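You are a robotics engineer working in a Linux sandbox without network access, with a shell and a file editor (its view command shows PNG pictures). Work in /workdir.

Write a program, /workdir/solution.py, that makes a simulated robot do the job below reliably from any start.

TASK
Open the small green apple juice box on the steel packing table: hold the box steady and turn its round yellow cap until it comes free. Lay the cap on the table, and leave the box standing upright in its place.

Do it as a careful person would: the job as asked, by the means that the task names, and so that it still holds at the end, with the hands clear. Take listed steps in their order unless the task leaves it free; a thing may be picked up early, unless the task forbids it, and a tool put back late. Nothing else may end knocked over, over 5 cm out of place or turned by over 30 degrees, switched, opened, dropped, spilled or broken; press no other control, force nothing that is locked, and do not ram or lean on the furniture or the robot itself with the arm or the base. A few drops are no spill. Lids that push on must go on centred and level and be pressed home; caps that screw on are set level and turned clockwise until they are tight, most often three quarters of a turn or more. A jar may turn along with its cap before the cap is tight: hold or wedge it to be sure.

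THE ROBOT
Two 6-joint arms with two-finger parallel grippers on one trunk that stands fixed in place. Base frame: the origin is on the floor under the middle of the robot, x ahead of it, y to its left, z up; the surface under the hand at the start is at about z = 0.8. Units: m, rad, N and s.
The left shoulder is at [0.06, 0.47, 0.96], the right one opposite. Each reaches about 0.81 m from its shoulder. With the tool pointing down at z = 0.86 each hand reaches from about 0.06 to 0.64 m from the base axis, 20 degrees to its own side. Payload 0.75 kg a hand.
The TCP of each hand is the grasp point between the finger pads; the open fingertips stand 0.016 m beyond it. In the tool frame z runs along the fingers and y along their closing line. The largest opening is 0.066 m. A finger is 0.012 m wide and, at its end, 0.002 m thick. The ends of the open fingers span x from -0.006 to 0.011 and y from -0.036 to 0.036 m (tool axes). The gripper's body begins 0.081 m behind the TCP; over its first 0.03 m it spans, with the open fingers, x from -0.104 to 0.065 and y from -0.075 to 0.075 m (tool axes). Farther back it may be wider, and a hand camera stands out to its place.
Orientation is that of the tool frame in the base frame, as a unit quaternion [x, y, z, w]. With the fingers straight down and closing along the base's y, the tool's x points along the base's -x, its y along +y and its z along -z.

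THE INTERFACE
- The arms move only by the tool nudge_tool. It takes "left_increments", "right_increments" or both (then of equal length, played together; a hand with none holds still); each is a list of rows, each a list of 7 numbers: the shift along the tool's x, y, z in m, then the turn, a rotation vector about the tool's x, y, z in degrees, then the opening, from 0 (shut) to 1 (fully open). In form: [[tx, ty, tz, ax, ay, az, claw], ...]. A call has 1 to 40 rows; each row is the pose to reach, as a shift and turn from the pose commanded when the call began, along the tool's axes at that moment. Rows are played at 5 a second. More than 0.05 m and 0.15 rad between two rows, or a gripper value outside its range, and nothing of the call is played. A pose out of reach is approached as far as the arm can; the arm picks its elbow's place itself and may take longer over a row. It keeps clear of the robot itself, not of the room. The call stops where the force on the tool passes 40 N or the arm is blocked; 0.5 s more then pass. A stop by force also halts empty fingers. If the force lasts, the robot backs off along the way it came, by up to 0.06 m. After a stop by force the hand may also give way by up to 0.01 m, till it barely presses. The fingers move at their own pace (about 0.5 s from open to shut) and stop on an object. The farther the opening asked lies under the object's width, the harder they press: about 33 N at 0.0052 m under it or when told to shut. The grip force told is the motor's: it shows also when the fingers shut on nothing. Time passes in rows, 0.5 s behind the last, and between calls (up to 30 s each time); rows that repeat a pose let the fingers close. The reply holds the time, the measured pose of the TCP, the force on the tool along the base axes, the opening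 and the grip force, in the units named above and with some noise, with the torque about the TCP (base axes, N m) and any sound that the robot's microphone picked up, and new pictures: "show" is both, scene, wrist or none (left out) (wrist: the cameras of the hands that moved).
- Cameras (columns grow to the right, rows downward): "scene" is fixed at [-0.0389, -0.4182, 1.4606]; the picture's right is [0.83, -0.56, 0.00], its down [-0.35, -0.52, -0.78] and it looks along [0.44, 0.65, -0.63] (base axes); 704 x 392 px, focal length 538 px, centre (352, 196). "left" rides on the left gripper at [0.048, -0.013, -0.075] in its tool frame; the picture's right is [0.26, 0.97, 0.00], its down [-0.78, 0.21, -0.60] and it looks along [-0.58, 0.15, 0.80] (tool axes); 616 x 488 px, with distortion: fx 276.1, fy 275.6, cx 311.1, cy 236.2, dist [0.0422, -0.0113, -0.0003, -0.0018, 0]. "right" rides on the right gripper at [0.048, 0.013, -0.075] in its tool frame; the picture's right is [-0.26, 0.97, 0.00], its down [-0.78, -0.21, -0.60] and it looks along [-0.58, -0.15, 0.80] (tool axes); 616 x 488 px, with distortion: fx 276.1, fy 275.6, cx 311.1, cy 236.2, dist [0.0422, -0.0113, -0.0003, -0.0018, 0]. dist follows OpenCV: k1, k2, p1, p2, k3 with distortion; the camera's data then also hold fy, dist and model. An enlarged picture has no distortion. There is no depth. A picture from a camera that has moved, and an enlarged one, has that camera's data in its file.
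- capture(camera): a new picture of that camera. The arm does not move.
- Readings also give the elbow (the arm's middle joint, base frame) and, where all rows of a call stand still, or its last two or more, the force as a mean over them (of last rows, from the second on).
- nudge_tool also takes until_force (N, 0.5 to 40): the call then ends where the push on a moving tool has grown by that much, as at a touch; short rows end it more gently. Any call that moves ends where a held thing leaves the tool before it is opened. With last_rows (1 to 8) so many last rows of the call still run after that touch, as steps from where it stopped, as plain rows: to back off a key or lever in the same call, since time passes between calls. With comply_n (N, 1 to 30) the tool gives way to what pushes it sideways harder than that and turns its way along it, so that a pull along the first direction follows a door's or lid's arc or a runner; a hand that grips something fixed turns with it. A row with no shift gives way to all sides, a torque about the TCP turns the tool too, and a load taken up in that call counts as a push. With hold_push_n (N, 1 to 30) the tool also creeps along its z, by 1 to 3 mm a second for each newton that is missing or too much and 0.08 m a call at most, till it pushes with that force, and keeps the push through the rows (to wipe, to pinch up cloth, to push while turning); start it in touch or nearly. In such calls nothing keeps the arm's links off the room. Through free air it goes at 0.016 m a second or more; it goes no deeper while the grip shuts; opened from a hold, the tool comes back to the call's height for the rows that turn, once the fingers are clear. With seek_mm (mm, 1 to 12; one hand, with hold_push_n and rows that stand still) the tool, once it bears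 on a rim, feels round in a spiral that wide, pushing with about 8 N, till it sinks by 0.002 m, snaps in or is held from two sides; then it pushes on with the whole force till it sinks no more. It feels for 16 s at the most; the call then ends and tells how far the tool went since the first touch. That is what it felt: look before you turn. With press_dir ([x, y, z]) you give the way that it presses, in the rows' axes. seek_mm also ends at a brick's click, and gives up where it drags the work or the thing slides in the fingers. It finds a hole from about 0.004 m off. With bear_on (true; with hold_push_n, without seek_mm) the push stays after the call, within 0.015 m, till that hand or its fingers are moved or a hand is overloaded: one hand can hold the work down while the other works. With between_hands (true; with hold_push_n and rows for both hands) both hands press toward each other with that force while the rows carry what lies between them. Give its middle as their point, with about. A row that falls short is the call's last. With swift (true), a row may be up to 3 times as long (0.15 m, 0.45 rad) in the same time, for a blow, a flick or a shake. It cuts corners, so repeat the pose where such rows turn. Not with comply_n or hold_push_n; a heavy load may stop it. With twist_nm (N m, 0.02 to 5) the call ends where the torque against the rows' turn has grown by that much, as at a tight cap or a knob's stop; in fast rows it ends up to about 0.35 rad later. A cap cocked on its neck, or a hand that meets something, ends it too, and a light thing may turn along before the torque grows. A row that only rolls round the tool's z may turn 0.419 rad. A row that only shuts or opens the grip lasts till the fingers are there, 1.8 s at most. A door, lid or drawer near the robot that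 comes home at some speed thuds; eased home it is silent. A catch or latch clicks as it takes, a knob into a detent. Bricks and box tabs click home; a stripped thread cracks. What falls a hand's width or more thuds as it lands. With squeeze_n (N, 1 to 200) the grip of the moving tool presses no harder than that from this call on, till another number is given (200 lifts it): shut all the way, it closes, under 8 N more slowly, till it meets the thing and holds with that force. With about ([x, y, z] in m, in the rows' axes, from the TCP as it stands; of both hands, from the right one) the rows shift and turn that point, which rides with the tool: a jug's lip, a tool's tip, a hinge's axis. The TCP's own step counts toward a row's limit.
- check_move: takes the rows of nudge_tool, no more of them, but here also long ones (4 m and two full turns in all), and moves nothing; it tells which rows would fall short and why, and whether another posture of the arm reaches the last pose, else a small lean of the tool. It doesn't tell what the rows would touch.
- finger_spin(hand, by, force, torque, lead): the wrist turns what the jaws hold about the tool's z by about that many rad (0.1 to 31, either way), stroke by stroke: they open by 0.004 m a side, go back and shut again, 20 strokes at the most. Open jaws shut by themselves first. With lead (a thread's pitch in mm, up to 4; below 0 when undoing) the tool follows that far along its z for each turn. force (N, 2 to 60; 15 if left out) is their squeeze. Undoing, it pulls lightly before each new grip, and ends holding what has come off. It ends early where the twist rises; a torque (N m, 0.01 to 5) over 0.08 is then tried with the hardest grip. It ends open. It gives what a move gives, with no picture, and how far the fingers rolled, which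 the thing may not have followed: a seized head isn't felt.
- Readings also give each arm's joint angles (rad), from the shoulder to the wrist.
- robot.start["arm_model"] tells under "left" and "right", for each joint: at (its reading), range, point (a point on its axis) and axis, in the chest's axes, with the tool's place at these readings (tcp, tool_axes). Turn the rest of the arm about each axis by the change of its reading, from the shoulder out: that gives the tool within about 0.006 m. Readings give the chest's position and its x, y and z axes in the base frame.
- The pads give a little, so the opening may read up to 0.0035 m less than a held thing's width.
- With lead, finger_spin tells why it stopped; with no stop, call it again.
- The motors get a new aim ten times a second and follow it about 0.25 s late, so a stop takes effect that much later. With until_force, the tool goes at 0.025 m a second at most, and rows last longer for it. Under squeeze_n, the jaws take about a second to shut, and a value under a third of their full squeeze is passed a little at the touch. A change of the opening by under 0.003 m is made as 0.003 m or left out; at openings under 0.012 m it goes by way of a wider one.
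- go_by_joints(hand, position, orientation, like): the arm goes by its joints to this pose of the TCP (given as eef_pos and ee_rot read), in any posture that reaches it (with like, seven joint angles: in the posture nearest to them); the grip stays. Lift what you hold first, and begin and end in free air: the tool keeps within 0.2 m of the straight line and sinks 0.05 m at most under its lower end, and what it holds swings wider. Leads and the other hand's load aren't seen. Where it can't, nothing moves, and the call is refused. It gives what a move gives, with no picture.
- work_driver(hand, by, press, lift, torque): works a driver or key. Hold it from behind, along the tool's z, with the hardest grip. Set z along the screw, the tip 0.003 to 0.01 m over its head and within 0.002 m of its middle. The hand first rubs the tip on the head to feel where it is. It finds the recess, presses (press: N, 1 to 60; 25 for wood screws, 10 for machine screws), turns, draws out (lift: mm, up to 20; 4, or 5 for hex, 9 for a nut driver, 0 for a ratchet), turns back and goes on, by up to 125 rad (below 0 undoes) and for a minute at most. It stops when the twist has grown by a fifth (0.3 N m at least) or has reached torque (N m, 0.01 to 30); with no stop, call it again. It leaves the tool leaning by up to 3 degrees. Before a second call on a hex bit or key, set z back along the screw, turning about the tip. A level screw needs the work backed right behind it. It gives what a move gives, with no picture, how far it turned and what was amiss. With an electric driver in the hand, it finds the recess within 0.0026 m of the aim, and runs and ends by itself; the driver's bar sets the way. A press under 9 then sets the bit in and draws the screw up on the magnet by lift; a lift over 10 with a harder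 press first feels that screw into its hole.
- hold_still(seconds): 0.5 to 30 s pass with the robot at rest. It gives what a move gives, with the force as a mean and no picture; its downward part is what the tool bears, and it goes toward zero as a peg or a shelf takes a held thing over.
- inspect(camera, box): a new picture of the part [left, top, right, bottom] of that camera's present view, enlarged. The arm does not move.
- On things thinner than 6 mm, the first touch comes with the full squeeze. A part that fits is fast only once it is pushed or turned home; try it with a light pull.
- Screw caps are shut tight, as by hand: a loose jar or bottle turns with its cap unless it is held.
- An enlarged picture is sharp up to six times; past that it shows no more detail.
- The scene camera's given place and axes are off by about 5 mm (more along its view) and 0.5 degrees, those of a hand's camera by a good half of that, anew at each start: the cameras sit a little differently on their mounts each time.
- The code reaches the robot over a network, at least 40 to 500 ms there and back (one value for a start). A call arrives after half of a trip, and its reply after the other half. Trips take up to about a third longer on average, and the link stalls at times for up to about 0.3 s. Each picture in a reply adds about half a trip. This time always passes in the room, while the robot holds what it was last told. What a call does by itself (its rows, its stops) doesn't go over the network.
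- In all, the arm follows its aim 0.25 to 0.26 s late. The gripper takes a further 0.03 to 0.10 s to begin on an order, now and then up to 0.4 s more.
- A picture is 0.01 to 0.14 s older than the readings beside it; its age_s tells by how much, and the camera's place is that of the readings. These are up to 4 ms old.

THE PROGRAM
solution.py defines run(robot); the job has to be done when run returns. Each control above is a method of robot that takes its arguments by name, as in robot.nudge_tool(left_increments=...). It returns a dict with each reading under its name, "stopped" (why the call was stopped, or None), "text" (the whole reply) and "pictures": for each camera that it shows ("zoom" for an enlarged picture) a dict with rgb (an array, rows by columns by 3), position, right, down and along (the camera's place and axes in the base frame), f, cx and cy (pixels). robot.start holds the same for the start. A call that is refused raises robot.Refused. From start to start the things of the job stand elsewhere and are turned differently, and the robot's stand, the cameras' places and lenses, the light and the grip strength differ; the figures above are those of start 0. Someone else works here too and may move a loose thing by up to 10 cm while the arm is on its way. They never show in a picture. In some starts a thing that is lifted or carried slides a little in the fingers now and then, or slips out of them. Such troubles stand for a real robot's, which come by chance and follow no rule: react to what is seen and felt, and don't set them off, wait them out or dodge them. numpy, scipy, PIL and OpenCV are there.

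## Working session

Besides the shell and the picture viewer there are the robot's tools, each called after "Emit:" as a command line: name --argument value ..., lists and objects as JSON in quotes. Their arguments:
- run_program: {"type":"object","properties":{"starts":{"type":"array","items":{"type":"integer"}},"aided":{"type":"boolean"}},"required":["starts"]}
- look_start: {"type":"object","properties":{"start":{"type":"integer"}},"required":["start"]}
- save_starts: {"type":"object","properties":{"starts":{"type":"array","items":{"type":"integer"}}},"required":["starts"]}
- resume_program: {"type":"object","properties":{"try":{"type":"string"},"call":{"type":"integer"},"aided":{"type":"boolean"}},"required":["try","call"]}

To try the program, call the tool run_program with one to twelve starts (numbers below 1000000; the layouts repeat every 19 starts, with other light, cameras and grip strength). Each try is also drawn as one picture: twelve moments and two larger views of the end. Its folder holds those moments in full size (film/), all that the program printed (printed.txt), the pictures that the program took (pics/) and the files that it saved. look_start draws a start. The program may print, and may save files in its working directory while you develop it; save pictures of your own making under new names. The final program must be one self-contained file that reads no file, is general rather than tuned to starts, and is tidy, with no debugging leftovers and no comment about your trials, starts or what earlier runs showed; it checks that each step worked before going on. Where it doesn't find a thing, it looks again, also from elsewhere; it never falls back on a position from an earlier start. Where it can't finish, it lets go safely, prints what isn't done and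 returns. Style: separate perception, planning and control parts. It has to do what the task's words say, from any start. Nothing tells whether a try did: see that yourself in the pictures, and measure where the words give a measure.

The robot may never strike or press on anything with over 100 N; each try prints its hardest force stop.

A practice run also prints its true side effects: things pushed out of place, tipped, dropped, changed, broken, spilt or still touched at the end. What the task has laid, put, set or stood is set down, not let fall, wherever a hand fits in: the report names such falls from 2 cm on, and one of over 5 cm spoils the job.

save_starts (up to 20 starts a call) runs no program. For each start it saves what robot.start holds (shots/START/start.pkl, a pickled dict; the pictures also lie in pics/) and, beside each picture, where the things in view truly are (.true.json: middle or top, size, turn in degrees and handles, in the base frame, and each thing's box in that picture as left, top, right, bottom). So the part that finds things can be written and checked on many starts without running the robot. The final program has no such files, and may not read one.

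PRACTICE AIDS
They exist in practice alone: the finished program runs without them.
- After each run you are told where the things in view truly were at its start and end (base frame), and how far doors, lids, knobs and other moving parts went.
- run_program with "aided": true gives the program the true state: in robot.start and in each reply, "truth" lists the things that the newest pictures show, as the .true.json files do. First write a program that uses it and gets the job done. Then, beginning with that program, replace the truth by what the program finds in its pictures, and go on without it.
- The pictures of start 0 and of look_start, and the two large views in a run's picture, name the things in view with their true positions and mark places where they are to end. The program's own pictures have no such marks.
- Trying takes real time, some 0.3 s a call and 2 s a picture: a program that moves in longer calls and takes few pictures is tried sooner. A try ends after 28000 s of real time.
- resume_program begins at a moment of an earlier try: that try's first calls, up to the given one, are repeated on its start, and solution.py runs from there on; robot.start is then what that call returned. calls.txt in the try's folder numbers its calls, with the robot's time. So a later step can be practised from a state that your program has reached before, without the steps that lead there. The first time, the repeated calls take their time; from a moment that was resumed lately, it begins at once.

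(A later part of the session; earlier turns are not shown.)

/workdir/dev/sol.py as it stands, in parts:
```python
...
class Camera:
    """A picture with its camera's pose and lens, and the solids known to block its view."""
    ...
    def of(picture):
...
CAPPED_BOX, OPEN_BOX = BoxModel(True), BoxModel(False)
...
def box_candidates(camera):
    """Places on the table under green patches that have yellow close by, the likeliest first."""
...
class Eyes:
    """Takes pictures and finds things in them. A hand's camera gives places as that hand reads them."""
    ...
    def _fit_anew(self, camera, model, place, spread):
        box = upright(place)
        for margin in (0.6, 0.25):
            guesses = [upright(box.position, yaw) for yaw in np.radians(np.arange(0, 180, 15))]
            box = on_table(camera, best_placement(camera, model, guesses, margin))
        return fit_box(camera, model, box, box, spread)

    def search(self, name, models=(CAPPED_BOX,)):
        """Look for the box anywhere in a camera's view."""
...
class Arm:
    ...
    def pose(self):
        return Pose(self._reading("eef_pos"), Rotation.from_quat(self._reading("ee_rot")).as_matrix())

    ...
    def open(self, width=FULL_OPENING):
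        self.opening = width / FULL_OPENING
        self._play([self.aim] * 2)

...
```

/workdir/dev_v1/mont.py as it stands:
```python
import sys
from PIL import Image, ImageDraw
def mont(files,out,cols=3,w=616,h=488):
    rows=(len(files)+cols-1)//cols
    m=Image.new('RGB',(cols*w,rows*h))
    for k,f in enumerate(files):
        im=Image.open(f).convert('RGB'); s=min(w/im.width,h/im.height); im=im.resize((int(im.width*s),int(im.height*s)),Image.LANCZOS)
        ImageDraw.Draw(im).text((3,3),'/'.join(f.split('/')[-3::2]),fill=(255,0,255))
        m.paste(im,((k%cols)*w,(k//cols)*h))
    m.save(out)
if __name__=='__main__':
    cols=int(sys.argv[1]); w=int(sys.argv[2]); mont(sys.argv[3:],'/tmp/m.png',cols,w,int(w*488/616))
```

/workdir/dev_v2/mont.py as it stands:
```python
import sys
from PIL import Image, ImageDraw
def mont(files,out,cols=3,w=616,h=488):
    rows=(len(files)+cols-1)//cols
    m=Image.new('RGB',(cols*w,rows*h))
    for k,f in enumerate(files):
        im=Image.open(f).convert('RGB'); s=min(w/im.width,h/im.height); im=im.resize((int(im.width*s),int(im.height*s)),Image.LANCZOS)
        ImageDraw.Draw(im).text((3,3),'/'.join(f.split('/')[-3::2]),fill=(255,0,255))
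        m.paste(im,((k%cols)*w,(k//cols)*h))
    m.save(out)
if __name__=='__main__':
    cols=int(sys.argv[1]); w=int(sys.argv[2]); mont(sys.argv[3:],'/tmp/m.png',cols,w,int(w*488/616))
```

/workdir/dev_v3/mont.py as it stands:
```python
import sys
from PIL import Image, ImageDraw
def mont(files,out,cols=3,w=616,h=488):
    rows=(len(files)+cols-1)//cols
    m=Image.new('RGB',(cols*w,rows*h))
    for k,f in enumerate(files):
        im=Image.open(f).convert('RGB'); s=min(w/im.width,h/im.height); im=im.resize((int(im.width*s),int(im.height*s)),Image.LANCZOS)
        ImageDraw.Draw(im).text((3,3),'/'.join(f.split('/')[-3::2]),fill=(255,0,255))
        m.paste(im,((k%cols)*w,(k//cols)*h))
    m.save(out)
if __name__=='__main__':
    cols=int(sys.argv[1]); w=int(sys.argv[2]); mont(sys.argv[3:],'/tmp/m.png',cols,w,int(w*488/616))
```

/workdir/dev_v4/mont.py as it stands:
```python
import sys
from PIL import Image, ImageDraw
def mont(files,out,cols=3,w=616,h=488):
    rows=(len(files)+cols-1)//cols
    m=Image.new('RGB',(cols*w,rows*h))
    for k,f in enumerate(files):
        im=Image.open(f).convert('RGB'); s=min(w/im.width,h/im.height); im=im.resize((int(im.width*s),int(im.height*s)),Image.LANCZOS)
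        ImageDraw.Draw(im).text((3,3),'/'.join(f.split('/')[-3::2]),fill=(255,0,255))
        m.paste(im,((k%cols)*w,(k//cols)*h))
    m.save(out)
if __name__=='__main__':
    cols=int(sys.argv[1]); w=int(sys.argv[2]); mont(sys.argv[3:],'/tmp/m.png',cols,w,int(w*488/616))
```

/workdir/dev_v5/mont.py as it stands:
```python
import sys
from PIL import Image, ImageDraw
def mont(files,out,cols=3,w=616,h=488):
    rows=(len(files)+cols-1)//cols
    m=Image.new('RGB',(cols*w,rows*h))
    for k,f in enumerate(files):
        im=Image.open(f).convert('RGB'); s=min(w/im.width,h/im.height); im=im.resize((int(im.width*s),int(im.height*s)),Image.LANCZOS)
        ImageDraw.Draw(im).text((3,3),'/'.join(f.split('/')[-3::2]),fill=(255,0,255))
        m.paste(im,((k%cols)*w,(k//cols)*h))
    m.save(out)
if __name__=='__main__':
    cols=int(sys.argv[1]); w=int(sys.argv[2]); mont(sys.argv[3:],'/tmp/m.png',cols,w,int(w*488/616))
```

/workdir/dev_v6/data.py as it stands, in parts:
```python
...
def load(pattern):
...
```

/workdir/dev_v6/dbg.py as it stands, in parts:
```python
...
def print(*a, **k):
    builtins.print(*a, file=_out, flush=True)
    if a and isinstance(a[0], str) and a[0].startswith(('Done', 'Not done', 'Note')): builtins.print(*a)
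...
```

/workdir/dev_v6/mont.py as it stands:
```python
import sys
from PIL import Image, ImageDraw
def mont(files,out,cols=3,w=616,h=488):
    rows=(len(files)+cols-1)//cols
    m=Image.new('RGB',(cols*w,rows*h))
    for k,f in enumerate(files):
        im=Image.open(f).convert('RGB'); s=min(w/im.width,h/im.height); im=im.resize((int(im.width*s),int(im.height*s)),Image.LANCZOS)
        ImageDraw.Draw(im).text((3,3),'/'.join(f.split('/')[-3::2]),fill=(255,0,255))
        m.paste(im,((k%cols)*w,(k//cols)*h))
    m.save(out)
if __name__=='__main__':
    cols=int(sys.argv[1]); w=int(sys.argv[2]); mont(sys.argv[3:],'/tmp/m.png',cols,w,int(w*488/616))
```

Emit:
run_program --starts '[830010,830011,830012,830013,830014,830015,830016,830017,830018,830025]'

```text
start 830010: the program ran to its end; ended at 118 s after 88 calls; force stops 0; side effects: none; picture: runs/059_start830010/film.png
truly, at the start (base frame, m): juice box middle [0.37, -0.074, 0.859], turned -5.0 degrees; lid middle [0.37, -0.074, 0.916], turned -5.0 degrees; rubber stamp middle [0.51, 0.07, 0.839], turned -90.0 degrees; tare key middle [0.517, 0.17, 0.841], slid to -0.0 (shut 0.0, open 0.002); packing slip middle [0.52, -0.03, 0.8], turned -90.0 degrees; marker pen middle [0.472, 0.25, 0.809], turned -90.0 degrees; void slip middle [0.51, -0.17, 0.8], its own corners [[0.468, -0.11, 0.8], [0.477, -0.235, 0.8], [0.552, -0.23, 0.8], [0.543, -0.105, 0.8]], 100% lying open; label roll middle [0.58, -0.15, 0.838], turned -90.0 degrees; print key middle [0.677, -0.045, 0.89], slid to -0.0 (shut 0.0, open 0.002); nut bag middle [0.6, -0.33, 0.815]; parcel scale middle [0.638, 0.25, 0.826], turned -90.0 degrees; label printer middle [0.727, -0.01, 0.844], turned -90.0 degrees; printer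 lid middle [0.763, -0.01, 0.903], turned to -0.0 degrees (shut 0.0, open 100.0)
truly, at the end (base frame, m): juice box middle [0.375, -0.078, 0.859], turned -5.0 degrees; rubber stamp middle [0.51, 0.07, 0.839], turned -90.0 degrees; lid middle [0.352, -0.203, 0.805], turned -117.0 degrees; packing slip middle [0.52, -0.03, 0.8], turned -90.0 degrees; void slip middle [0.51, -0.17, 0.8], its own corners [[0.468, -0.11, 0.8], [0.477, -0.235, 0.8], [0.552, -0.23, 0.8], [0.543, -0.105, 0.8]], 100% lying open; label roll middle [0.58, -0.15, 0.838], turned -90.0 degrees; nut bag middle [0.6, -0.33, 0.815]; parcel scale middle [0.638, 0.25, 0.826], turned -90.0 degrees; label printer middle [0.727, -0.01, 0.844], turned -90.0 degrees; printer lid middle [0.763, -0.01, 0.903], turned to -0.0 degrees (shut 0.0, open 100.0)
truly, parts that move: tare key slides from 0 (shut) to 2 (open) mm: -0 at the start, -0 to -0 on the way, -0 at the end; print key slides from 0 (shut) to 2 (open) mm: -0 at the start, -0 to -0 on the way, -0 at the end; printer lid turns from 0 (shut) to 100 (open) degrees: -0 at the start, -0 to -0 on the way, -0 at the end
Done: the box stands open in its place and its cap lies on the table.

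start 830011: the program ran to its end; ended at 143 s after 91 calls; force stops 0; side effects: none; picture: runs/059_start830011/film.png
truly, at the start (base frame, m): juice box middle [0.445, -0.107, 0.859], turned 45.0 degrees; lid middle [0.445, -0.107, 0.916], turned 45.0 degrees; rubber stamp middle [0.56, 0.12, 0.839], turned -90.0 degrees; packing slip middle [0.57, 0.02, 0.8], turned -90.0 degrees; tare key middle [0.567, 0.22, 0.841], slid to -0.0 (shut 0.0, open 0.002); void slip middle [0.56, -0.12, 0.8], its own corners [[0.518, -0.06, 0.8], [0.527, -0.185, 0.8], [0.602, -0.18, 0.8], [0.593, -0.055, 0.8]], 100% lying open; marker pen middle [0.522, 0.3, 0.809], turned -90.0 degrees; label roll middle [0.63, -0.1, 0.838], turned -90.0 degrees
truly, at the end (base frame, m): juice box middle [0.444, -0.111, 0.859], turned 43.0 degrees; rubber stamp middle [0.56, 0.12, 0.839], turned -90.0 degrees; lid middle [0.35, -0.24, 0.805], turned -112.0 degrees; packing slip middle [0.57, 0.02, 0.8], turned -90.0 degrees; tare key middle [0.567, 0.22, 0.841], slid to -0.0 (shut 0.0, open 0.002); void slip middle [0.56, -0.12, 0.8], its own corners [[0.518, -0.06, 0.8], [0.527, -0.185, 0.8], [0.602, -0.18, 0.8], [0.593, -0.055, 0.8]], 100% lying open; marker pen middle [0.522, 0.3, 0.809], turned -90.0 degrees; label roll middle [0.63, -0.1, 0.838], turned -90.0 degrees
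truly, parts that move: tare key slides from 0 (shut) to 2 (open) mm: -0 at the start, -0 to -0 on the way, -0 at the end; print key slides from 0 (shut) to 2 (open) mm: -0 at the start, -0 to -0 on the way, -0 at the end; printer lid turns from 0 (shut) to 100 (open) degrees: -0 at the start, -0 to -0 on the way, -0 at the end; tape gun roller turns from 0 (shut) to 360 (open) degrees: 0 at the start, 0 to 0 on the way, 0 at the end; tape gun roll turns from 0 (shut) to 360 (open) degrees: -0 at the start, -0 to -0 on the way, -0 at the end
Done: the box stands open in its place and its cap lies on the table.

start 830012: the program ran to its end; ended at 99 s after 86 calls; force stops 0; side effects: none; picture: runs/059_start830012/film.png
truly, at the start (base frame, m): juice box middle [0.333, -0.132, 0.859], turned 176.0 degrees; lid middle [0.333, -0.132, 0.916], turned 176.0 degrees; rubber stamp middle [0.51, 0.07, 0.839], turned -90.0 degrees; tare key middle [0.517, 0.17, 0.841], slid to -0.0 (shut 0.0, open 0.002); packing slip middle [0.52, -0.03, 0.8], turned -90.0 degrees; marker pen middle [0.472, 0.25, 0.809], turned -90.0 degrees; void slip middle [0.51, -0.17, 0.8], its own corners [[0.468, -0.11, 0.8], [0.477, -0.235, 0.8], [0.552, -0.23, 0.8], [0.543, -0.105, 0.8]], 100% lying open; label roll middle [0.58, -0.15, 0.838], turned -90.0 degrees; print key middle [0.677, -0.045, 0.89], slid to -0.0 (shut 0.0, open 0.002); nut bag middle [0.6, -0.33, 0.815]; label printer middle [0.727, -0.01, 0.844], turned -90.0 degrees; parcel scale middle [0.638, 0.25, 0.826], turned -90.0 degrees; printer lid middle [0.763, -0.01, 0.903], turned to -0.0 degrees (shut 0.0, open 100.0); label roll middle [0.762, -0.01, 0.847], turned -90.0 degrees
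truly, at the end (base frame, m): juice box middle [0.337, -0.137, 0.859], turned 174.0 degrees; rubber stamp middle [0.51, 0.07, 0.839], turned -90.0 degrees; lid middle [0.349, -0.273, 0.805], turned 55.0 degrees; tare key middle [0.517, 0.17, 0.841], slid to -0.0 (shut 0.0, open 0.002); packing slip middle [0.52, -0.03, 0.8], turned -90.0 degrees; marker pen middle [0.472, 0.25, 0.809], turned -90.0 degrees; void slip middle [0.51, -0.17, 0.8], its own corners [[0.468, -0.11, 0.8], [0.477, -0.235, 0.8], [0.552, -0.23, 0.8], [0.543, -0.105, 0.8]], 100% lying open; label roll middle [0.58, -0.15, 0.838], turned -90.0 degrees; print key middle [0.677, -0.045, 0.89], slid to -0.0 (shut 0.0, open 0.002); nut bag middle [0.6, -0.33, 0.815]; label printer middle [0.727, -0.01, 0.844], turned -90.0 degrees; parcel scale middle [0.638, 0.25, 0.826], turned -90.0 degrees; printer lid middle [0.763, -0.01, 0.903], turned to -0.0 degrees (shut 0.0, open 100.0); label roll middle [0.762, -0.01, 0.847], turned -90.0 degrees
truly, parts that move: tare key slides from 0 (shut) to 2 (open) mm: -0 at the start, -0 to -0 on the way, -0 at the end; print key slides from 0 (shut) to 2 (open) mm: -0 at the start, -0 to -0 on the way, -0 at the end; printer lid turns from 0 (shut) to 100 (open) degrees: -0 at the start, -0 to -0 on the way, -0 at the end; tape gun roller turns from 0 (shut) to 360 (open) degrees: 0 at the start, 0 to 0 on the way, 0 at the end; tape gun roll turns from 0 (shut) to 360 (open) degrees: -0 at the start, -0 to -0 on the way, -0 at the end
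Done: the box stands open in its place and its cap lies on the table.

start 830013: the program ran to its end; ended at 122 s after 98 calls; force stops 0; side effects: none; picture: runs/059_start830013/film.png
truly, at the start (base frame, m): juice box middle [0.432, 0.06, 0.859], turned -106.0 degrees; lid middle [0.432, 0.06, 0.916], turned -106.0 degrees; tare key middle [0.517, 0.22, 0.841], slid to -0.0 (shut 0.0, open 0.002); marker pen middle [0.472, 0.3, 0.809], turned -90.0 degrees; rubber stamp middle [0.51, 0.12, 0.839], turned -90.0 degrees; void slip middle [0.51, -0.12, 0.8], its own corners [[0.468, -0.06, 0.8], [0.477, -0.185, 0.8], [0.552, -0.18, 0.8], [0.543, -0.055, 0.8]], 100% lying open; packing slip middle [0.52, 0.02, 0.8], turned -90.0 degrees; label roll middle [0.58, -0.1, 0.838], turned -90.0 degrees; parcel scale middle [0.638, 0.3, 0.826], turned -90.0 degrees; print key middle [0.677, 0.005, 0.89], slid to -0.0 (shut 0.0, open 0.002)
truly, at the end (base frame, m): juice box middle [0.432, 0.062, 0.859], turned -103.0 degrees; lid middle [0.348, 0.228, 0.805], turned -87.0 degrees; tare key middle [0.517, 0.22, 0.841], slid to -0.0 (shut 0.0, open 0.002); marker pen middle [0.472, 0.3, 0.809], turned -90.0 degrees; rubber stamp middle [0.51, 0.12, 0.839], turned -90.0 degrees; void slip middle [0.51, -0.12, 0.8], its own corners [[0.468, -0.06, 0.8], [0.477, -0.185, 0.8], [0.552, -0.18, 0.8], [0.543, -0.055, 0.8]], 100% lying open; packing slip middle [0.52, 0.02, 0.8], turned -90.0 degrees; label roll middle [0.58, -0.1, 0.838], turned -90.0 degrees; parcel scale middle [0.638, 0.3, 0.826], turned -90.0 degrees; print key middle [0.677, 0.005, 0.89], slid to -0.0 (shut 0.0, open 0.002)
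truly, parts that move: tare key slides from 0 (shut) to 2 (open) mm: -0 at the start, -0 to -0 on the way, -0 at the end; print key slides from 0 (shut) to 2 (open) mm: -0 at the start, -0 to -0 on the way, -0 at the end; printer lid turns from 0 (shut) to 100 (open) degrees: -0 at the start, -0 to -0 on the way, -0 at the end; long parcel carton right flap turns from 90 (shut) to -10 (open) degrees: 0 at the start, 0 to 0 on the way, 0 at the end
Done: the box stands open in its place and its cap lies on the table.

start 830014: the program ran to its end; ended at 106 s after 96 calls; force stops 0; side effects: none; picture: runs/059_start830014/film.png
truly, at the start (base frame, m): juice box middle [0.39, -0.03, 0.859], turned -54.0 degrees; lid middle [0.39, -0.03, 0.916], turned -54.0 degrees; rubber stamp middle [0.51, 0.17, 0.839], turned -90.0 degrees; packing slip middle [0.52, 0.07, 0.8], turned -90.0 degrees; tare key middle [0.517, 0.27, 0.841], slid to -0.0 (shut 0.0, open 0.002); marker pen middle [0.472, 0.35, 0.809], turned -90.0 degrees; void slip middle [0.51, -0.07, 0.8], its own corners [[0.468, -0.01, 0.8], [0.477, -0.135, 0.8], [0.552, -0.13, 0.8], [0.543, -0.005, 0.8]], 100% lying open; label roll middle [0.58, -0.05, 0.838], turned -90.0 degrees; print key middle [0.677, 0.055, 0.89], slid to -0.0 (shut 0.0, open 0.002); nut bag middle [0.6, -0.23, 0.815]; label printer middle [0.727, 0.09, 0.844], turned -90.0 degrees; parcel scale middle [0.638, 0.35, 0.826], turned -90.0 degrees
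truly, at the end (base frame, m): juice box middle [0.39, -0.028, 0.859], turned -56.0 degrees; rubber stamp middle [0.51, 0.17, 0.839], turned -90.0 degrees; lid middle [0.349, -0.194, 0.805], turned 149.0 degrees; packing slip middle [0.52, 0.07, 0.8], turned -90.0 degrees; tare key middle [0.517, 0.27, 0.841], slid to -0.0 (shut 0.0, open 0.002); marker pen middle [0.472, 0.35, 0.809], turned -90.0 degrees; void slip middle [0.51, -0.07, 0.8], its own corners [[0.468, -0.01, 0.8], [0.477, -0.135, 0.8], [0.552, -0.13, 0.8], [0.543, -0.005, 0.8]], 100% lying open; label roll middle [0.58, -0.05, 0.838], turned -90.0 degrees; print key middle [0.677, 0.055, 0.89], slid to -0.0 (shut 0.0, open 0.002); nut bag middle [0.6, -0.23, 0.815]; label printer middle [0.727, 0.09, 0.844], turned -90.0 degrees; parcel scale middle [0.638, 0.35, 0.826], turned -90.0 degrees
truly, parts that move: tare key slides from 0 (shut) to 2 (open) mm: -0 at the start, -0 to -0 on the way, -0 at the end; print key slides from 0 (shut) to 2 (open) mm: -0 at the start, -0 to -0 on the way, -0 at the end; printer lid turns from 0 (shut) to 100 (open) degrees: -0 at the start, -0 to -0 on the way, -0 at the end; tape gun roller turns from 0 (shut) to 360 (open) degrees: 0 at the start, 0 to 0 on the way, 0 at the end; tape gun roll turns from 0 (shut) to 360 (open) degrees: -0 at the start, -0 to -0 on the way, -0 at the end
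Done: the box stands open in its place and its cap lies on the table.

start 830015: the program ran to its end; ended at 104 s after 87 calls; force stops 0; side effects: none; picture: runs/059_start830015/film.png
truly, at the start (base frame, m): juice box middle [0.319, -0.011, 0.859], turned -63.0 degrees; lid middle [0.319, -0.011, 0.916], turned -63.0 degrees; void slip middle [0.51, -0.17, 0.8], its own corners [[0.468, -0.11, 0.8], [0.477, -0.235, 0.8], [0.552, -0.23, 0.8], [0.543, -0.105, 0.8]], 100% lying open; rubber stamp middle [0.51, 0.07, 0.839], turned -90.0 degrees; tare key middle [0.517, 0.17, 0.841], slid to -0.0 (shut 0.0, open 0.002); label roll middle [0.58, -0.15, 0.838], turned -90.0 degrees; packing slip middle [0.52, -0.03, 0.8], turned -90.0 degrees; marker pen middle [0.472, 0.25, 0.809], turned -90.0 degrees; print key middle [0.677, -0.045, 0.89], slid to -0.0 (shut 0.0, open 0.002); nut bag middle [0.6, -0.33, 0.815]
truly, at the end (base frame, m): juice box middle [0.322, -0.014, 0.859], turned -64.0 degrees; lid middle [0.351, -0.145, 0.805], turned 164.0 degrees; void slip middle [0.51, -0.17, 0.8], its own corners [[0.468, -0.11, 0.8], [0.477, -0.235, 0.8], [0.552, -0.23, 0.8], [0.543, -0.105, 0.8]], 100% lying open; rubber stamp middle [0.51, 0.07, 0.839], turned -90.0 degrees; tare key middle [0.517, 0.17, 0.841], slid to -0.0 (shut 0.0, open 0.002); label roll middle [0.58, -0.15, 0.838], turned -90.0 degrees; packing slip middle [0.52, -0.03, 0.8], turned -90.0 degrees; marker pen middle [0.472, 0.25, 0.809], turned -90.0 degrees; print key middle [0.677, -0.045, 0.89], slid to -0.0 (shut 0.0, open 0.002); nut bag middle [0.6, -0.33, 0.815]
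truly, parts that move: tare key slides from 0 (shut) to 2 (open) mm: -0 at the start, -0 to -0 on the way, -0 at the end; print key slides from 0 (shut) to 2 (open) mm: -0 at the start, -0 to -0 on the way, -0 at the end; printer lid turns from 0 (shut) to 100 (open) degrees: -0 at the start, -0 to -0 on the way, -0 at the end
Done: the box stands open in its place and its cap lies on the table.

start 830016: the program ran to its end; ended at 108 s after 92 calls; force stops 0; side effects: none; picture: runs/059_start830016/film.png
truly, at the start (base frame, m): juice box middle [0.339, -0.035, 0.859], turned -161.0 degrees; lid middle [0.339, -0.035, 0.916], turned -161.0 degrees; tare key middle [0.567, 0.17, 0.841], slid to -0.0 (shut 0.0, open 0.002); rubber stamp middle [0.56, 0.07, 0.839], turned -90.0 degrees; marker pen middle [0.522, 0.25, 0.809], turned -90.0 degrees; packing slip middle [0.57, -0.03, 0.8], turned -90.0 degrees; void slip middle [0.56, -0.17, 0.8], its own corners [[0.518, -0.11, 0.8], [0.527, -0.235, 0.8], [0.602, -0.23, 0.8], [0.593, -0.105, 0.8]], 100% lying open; parcel scale middle [0.688, 0.25, 0.826], turned -90.0 degrees; label roll middle [0.63, -0.15, 0.838], turned -90.0 degrees
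truly, at the end (base frame, m): juice box middle [0.337, -0.039, 0.859], turned -161.0 degrees; lid middle [0.35, -0.181, 0.805], turned 77.0 degrees; rubber stamp middle [0.56, 0.07, 0.839], turned -90.0 degrees; packing slip middle [0.57, -0.03, 0.8], turned -90.0 degrees; void slip middle [0.56, -0.17, 0.8], its own corners [[0.518, -0.11, 0.8], [0.527, -0.235, 0.8], [0.602, -0.23, 0.8], [0.593, -0.105, 0.8]], 100% lying open; parcel scale middle [0.688, 0.25, 0.826], turned -90.0 degrees; label roll middle [0.63, -0.15, 0.838], turned -90.0 degrees
truly, parts that move: tare key slides from 0 (shut) to 2 (open) mm: -0 at the start, -0 to -0 on the way, -0 at the end; print key slides from 0 (shut) to 2 (open) mm: -0 at the start, -0 to -0 on the way, -0 at the end
Done: the box stands open in its place and its cap lies on the table.

start 830017: the program ran to its end; ended at 120 s after 93 calls; force stops 0; side effects: none; picture: runs/059_start830017/film.png
truly, at the start (base frame, m): juice box middle [0.453, 0.08, 0.859], turned -12.0 degrees; lid middle [0.453, 0.08, 0.916], turned -12.0 degrees; tare key middle [0.517, 0.22, 0.841], slid to -0.0 (shut 0.0, open 0.002); rubber stamp middle [0.51, 0.12, 0.839], turned -90.0 degrees; marker pen middle [0.472, 0.3, 0.809], turned -90.0 degrees; packing slip middle [0.52, 0.02, 0.8], turned -90.0 degrees; parcel scale middle [0.638, 0.3, 0.826], turned -90.0 degrees; void slip middle [0.51, -0.12, 0.8], its own corners [[0.468, -0.06, 0.8], [0.477, -0.185, 0.8], [0.552, -0.18, 0.8], [0.543, -0.055, 0.8]], 100% lying open; label roll middle [0.58, -0.1, 0.838], turned -90.0 degrees; print key middle [0.677, 0.005, 0.89], slid to -0.0 (shut 0.0, open 0.002); label printer middle [0.727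, 0.04, 0.844], turned -90.0 degrees; printer lid middle [0.763, 0.04, 0.903], turned to -0.0 degrees (shut 0.0, open 100.0)
truly, at the end (base frame, m): juice box middle [0.453, 0.079, 0.859], turned -14.0 degrees; lid middle [0.35, 0.26, 0.805], turned 2.0 degrees; tare key middle [0.517, 0.22, 0.841], slid to -0.0 (shut 0.0, open 0.002); rubber stamp middle [0.51, 0.12, 0.839], turned -90.0 degrees; marker pen middle [0.472, 0.3, 0.809], turned -90.0 degrees; packing slip middle [0.52, 0.02, 0.8], turned -90.0 degrees; void slip middle [0.51, -0.12, 0.8], its own corners [[0.468, -0.06, 0.8], [0.477, -0.185, 0.8], [0.552, -0.18, 0.8], [0.543, -0.055, 0.8]], 100% lying open; parcel scale middle [0.638, 0.3, 0.826], turned -90.0 degrees; label roll middle [0.58, -0.1, 0.838], turned -90.0 degrees; print key middle [0.677, 0.005, 0.89], slid to -0.0 (shut 0.0, open 0.002); label printer middle [0.727, 0.04, 0.844], turned -90.0 degrees; printer lid middle [0.763, 0.04, 0.903], turned to -0.0 degrees (shut 0.0, open 100.0)
truly, parts that move: tare key slides from 0 (shut) to 2 (open) mm: -0 at the start, -0 to -0 on the way, -0 at the end; print key slides from 0 (shut) to 2 (open) mm: -0 at the start, -0 to -0 on the way, -0 at the end; printer lid turns from 0 (shut) to 100 (open) degrees: -0 at the start, -0 to -0 on the way, -0 at the end; long parcel carton right flap turns from 90 (shut) to -10 (open) degrees: 0 at the start, 0 to 0 on the way, 0 at the end
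Done: the box stands open in its place and its cap lies on the table.

start 830018: the program ran to its end; ended at 106 s after 77 calls; force stops 0; side effects: none; picture: runs/059_start830018/film.png
truly, at the start (base frame, m): juice box middle [0.424, 0.078, 0.859], turned -153.0 degrees; lid middle [0.424, 0.078, 0.916], turned -153.0 degrees; void slip middle [0.51, -0.07, 0.8], its own corners [[0.468, -0.01, 0.8], [0.477, -0.135, 0.8], [0.552, -0.13, 0.8], [0.543, -0.005, 0.8]], 100% lying open; rubber stamp middle [0.51, 0.17, 0.839], turned -90.0 degrees; tare key middle [0.517, 0.27, 0.841], slid to -0.0 (shut 0.0, open 0.002); label roll middle [0.58, -0.05, 0.838], turned -90.0 degrees; packing slip middle [0.52, 0.07, 0.8], turned -90.0 degrees; marker pen middle [0.472, 0.35, 0.809], turned -90.0 degrees; nut bag middle [0.6, -0.23, 0.815]; print key middle [0.677, 0.055, 0.89], slid to -0.0 (shut 0.0, open 0.002)
truly, at the end (base frame, m): juice box middle [0.424, 0.078, 0.859], turned -153.0 degrees; lid middle [0.424, 0.078, 0.916], turned -153.0 degrees; void slip middle [0.51, -0.07, 0.8], its own corners [[0.468, -0.01, 0.8], [0.477, -0.135, 0.8], [0.552, -0.13, 0.8], [0.543, -0.005, 0.8]], 100% lying open; rubber stamp middle [0.51, 0.17, 0.839], turned -90.0 degrees; tare key middle [0.517, 0.27, 0.841], slid to -0.0 (shut 0.0, open 0.002); label roll middle [0.58, -0.05, 0.838], turned -90.0 degrees; packing slip middle [0.52, 0.07, 0.8], turned -90.0 degrees; marker pen middle [0.472, 0.35, 0.809], turned -90.0 degrees; nut bag middle [0.6, -0.23, 0.815]; print key middle [0.677, 0.055, 0.89], slid to -0.0 (shut 0.0, open 0.002)
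truly, parts that move: tare key slides from 0 (shut) to 2 (open) mm: -0 at the start, -0 to -0 on the way, -0 at the end; print key slides from 0 (shut) to 2 (open) mm: -0 at the start, -0 to -0 on the way, -0 at the end; printer lid turns from 0 (shut) to 100 (open) degrees: -0 at the start, -0 to -0 on the way, -0 at the end
Not done: opening the box and laying its cap on the table (repeated attempts failed).

start 830025: the program ran to its end; ended at 115 s after 93 calls; force stops 0; side effects: none; picture: runs/059_start830025/film.png
truly, at the start (base frame, m): juice box middle [0.424, 0.099, 0.859], turned -35.0 degrees; lid middle [0.424, 0.099, 0.916], turned -35.0 degrees; tare key middle [0.567, 0.22, 0.841], slid to -0.0 (shut 0.0, open 0.002); marker pen middle [0.522, 0.3, 0.809], turned -90.0 degrees; rubber stamp middle [0.56, 0.12, 0.839], turned -90.0 degrees; void slip middle [0.56, -0.12, 0.8], its own corners [[0.518, -0.06, 0.8], [0.527, -0.185, 0.8], [0.602, -0.18, 0.8], [0.593, -0.055, 0.8]], 100% lying open; packing slip middle [0.57, 0.02, 0.8], turned -90.0 degrees; label roll middle [0.63, -0.1, 0.838], turned -90.0 degrees
truly, at the end (base frame, m): juice box middle [0.427, 0.103, 0.859], turned -35.0 degrees; lid middle [0.347, 0.243, 0.805], turned -14.0 degrees; tare key middle [0.567, 0.22, 0.841], slid to -0.0 (shut 0.0, open 0.002); marker pen middle [0.522, 0.3, 0.809], turned -90.0 degrees; rubber stamp middle [0.56, 0.12, 0.839], turned -90.0 degrees; void slip middle [0.56, -0.12, 0.8], its own corners [[0.518, -0.06, 0.8], [0.527, -0.185, 0.8], [0.602, -0.18, 0.8], [0.593, -0.055, 0.8]], 100% lying open; packing slip middle [0.57, 0.02, 0.8], turned -90.0 degrees; label roll middle [0.63, -0.1, 0.838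], turned -90.0 degrees
truly, parts that move: tare key slides from 0 (shut) to 2 (open) mm: -0 at the start, -0 to -0 on the way, -0 at the end; print key slides from 0 (shut) to 2 (open) mm: -0 at the start, -0 to -0 on the way, -0 at the end; printer lid turns from 0 (shut) to 100 (open) degrees: -0 at the start, -0 to -0 on the way, -0 at the end; long parcel carton right flap turns from 90 (shut) to -10 (open) degrees: 0 at the start, 0 to 0 on the way, 0 at the end
Done: the box stands open in its place and its cap lies on the table.
```

```bash
cd /workdir; cp solution.py dev/final_v3.py; d=runs/059_start830018; head -16 $d/calls.txt | tr '\n' '|'; ls $d/pics | grep png | head -20 | tr '\n' ' '; python3 dev/mont.py 3 500 $d/pics/000_scene.png $d/pics/000_right.png $d/pics/000_left.png $d/pics/002_zoom.png $(ls $d/pics/*_right.png | sed -n '2p;3p')
```

```text
1 0.5 s capture|2 1.2 s inspect|3 5.0 s go_by_joints|4 5.3 s capture|5 5.9 s inspect|6 7.7 s nudge_tool|7 8.0 s capture|8 9.6 s nudge_tool|9 10.6 s nudge_tool|10 12.2 s nudge_tool|11 15.4 s go_by_joints|12 15.6 s capture|13 16.4 s inspect|14 20.2 s go_by_joints|15 20.5 s capture|16 21.1 s inspect|000_left.png 000_right.png 000_scene.png 001_scene.png 002_zoom.png 004_scene.png 005_zoom.png 007_right.png 013_scene.png 014_zoom.png 016_scene.png 017_zoom.png 019_right.png 025_scene.png 026_zoom.png 028_scene.png 029_zoom.png 031_right.png 037_scene.png 038_zoom.png 
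```

View /tmp/m.png

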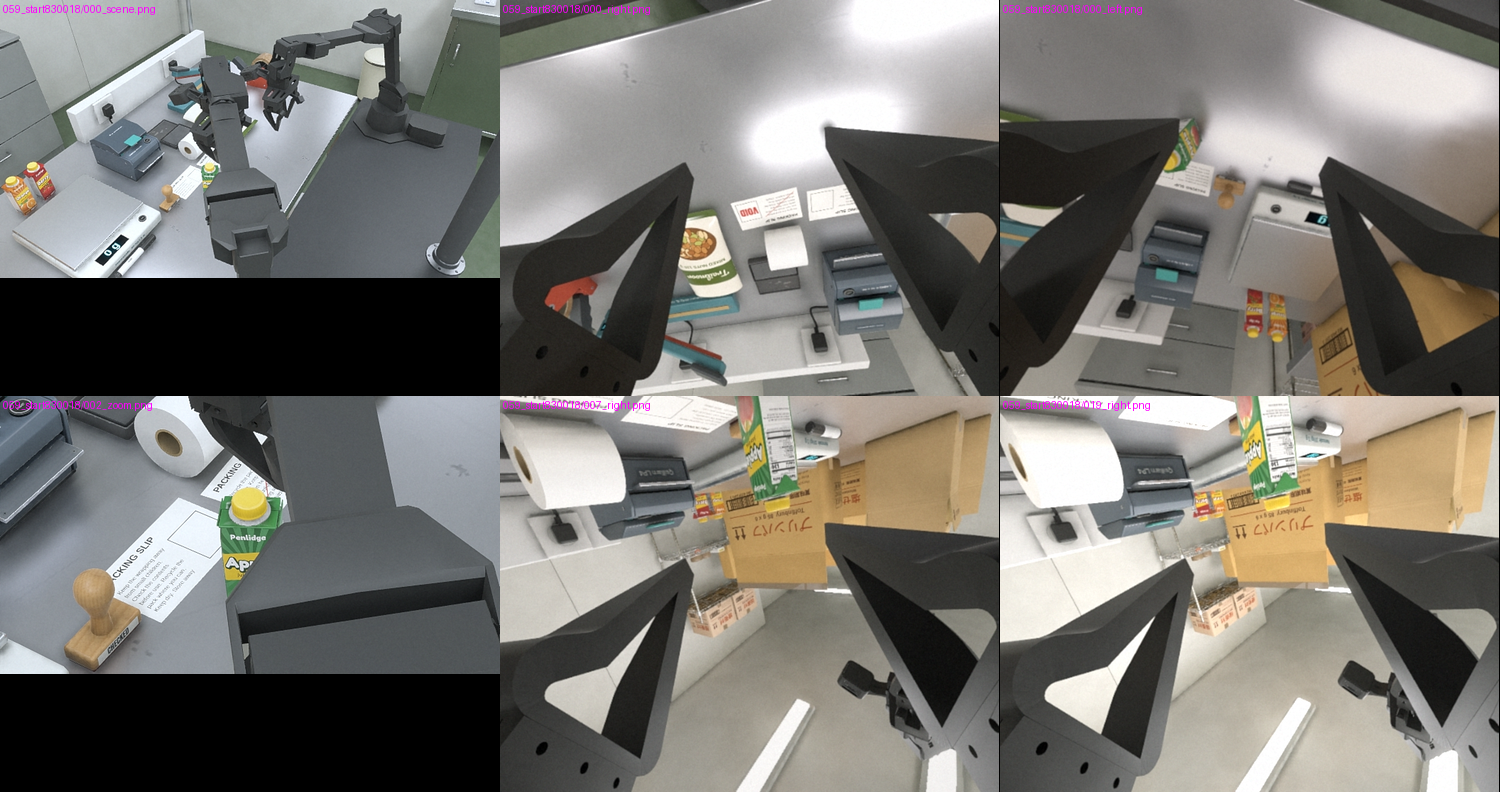

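```bash
cd /workdir; cat > dev/t_repro.py <<'E'
import sys,json; sys.path.insert(0,'/workdir/dev')
from sol import *
np.set_printoptions(precision=3,suppress=True)
def cam(p):
    j=json.load(open(p+'.json')); j['rgb']=cv2.imread(p+'.png')[...,::-1].copy(); return Camera.of(j)
E_=Eyes.__new__(Eyes)
d='runs/059_start830018/pics/'
for a,b in (('001_scene','002_zoom'),('004_scene','005_zoom'),('013_scene','014_zoom')):
    v=cam(d+a); s=max([E_._fit_anew(v,CAPPED_BOX,p,Eyes.ON_TABLE) for p in box_candidates(v)],key=lambda s:s.match)
    z=E_._fit_anew(cam(d+b),CAPPED_BOX,s.pose.position,Eyes.ON_TABLE)
    print(a,s.pose.position,np.degrees(s.pose.yaw),s.match,'| zoom',z.pose.position,np.degrees(z.pose.yaw),z.match)
E
OMP_NUM_THREADS=1 timeout 200 python3 dev/t_repro.py; python3 - <<'E'
import re,glob,numpy as np,pickle
R=[]
for f in glob.glob('/workdir/runs/0*/debug.txt'):
    T=open(f).read()
    m=re.search(r'search (\w+) capped \w+ #\d+: mid \[(.*?)\] yaw (\S+) .*?match (\S+)',T); t=re.search(r'TRUTH juice box \[(.*?)\] yaw (\S+)',T)
    if m and t:
        R.append((float(m[4]),round((float(m[3])-float(t[2])+90)%180-90,1),m[1],f.split('/')[3]))
R.sort(); print(len(R)); print(R[:14]); print(np.percentile([r[0] for r in R],[5,10,25,50]))
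E
```

```text
001_scene [0.426 0.063 0.8  ] 107.94386131628944 0.7861983180046082 | zoom [0.428 0.061 0.8  ] 146.15036077465587 0.8958166837692261
004_scene [0.426 0.063 0.8  ] 107.92255834399546 0.7887049317359924 | zoom [0.428 0.061 0.8  ] 146.08019720915556 0.8950735926628113
013_scene [0.426 0.063 0.8  ] 108.5350976385312 0.7812724709510803 | zoom [0.428 0.061 0.8  ] 145.80198789836277 0.8965733647346497
116
[(0.0, -73.0, 'right', '050_start600028'), (0.0, 17.0, 'right', '049_start600028'), (0.01, -4.8, 'left', '050_start600038'), (0.25, 4.4, 'left', '050_start600035'), (0.66, 2.4, 'left', '050_start600044'), (0.79, -3.1, 'scene', '038_start600011'), (0.84, 0.5, 'scene', '053_start600092'), (0.84, 0.7, 'scene', '053_start600090'), (0.9, 1.6, 'scene', '052_start600049'), (0.92, -0.8, 'scene', '038_start600006'), (0.92, -0.5, 'scene', '038_start600010'), (0.92, -0.3, 'scene', '053_start600057'), (0.92, -0.2, 'scene', '052_start600057'), (0.92, 0.2, 'scene', '052_start600079')]
[0.8275 0.92   0.93   0.94  ]
```

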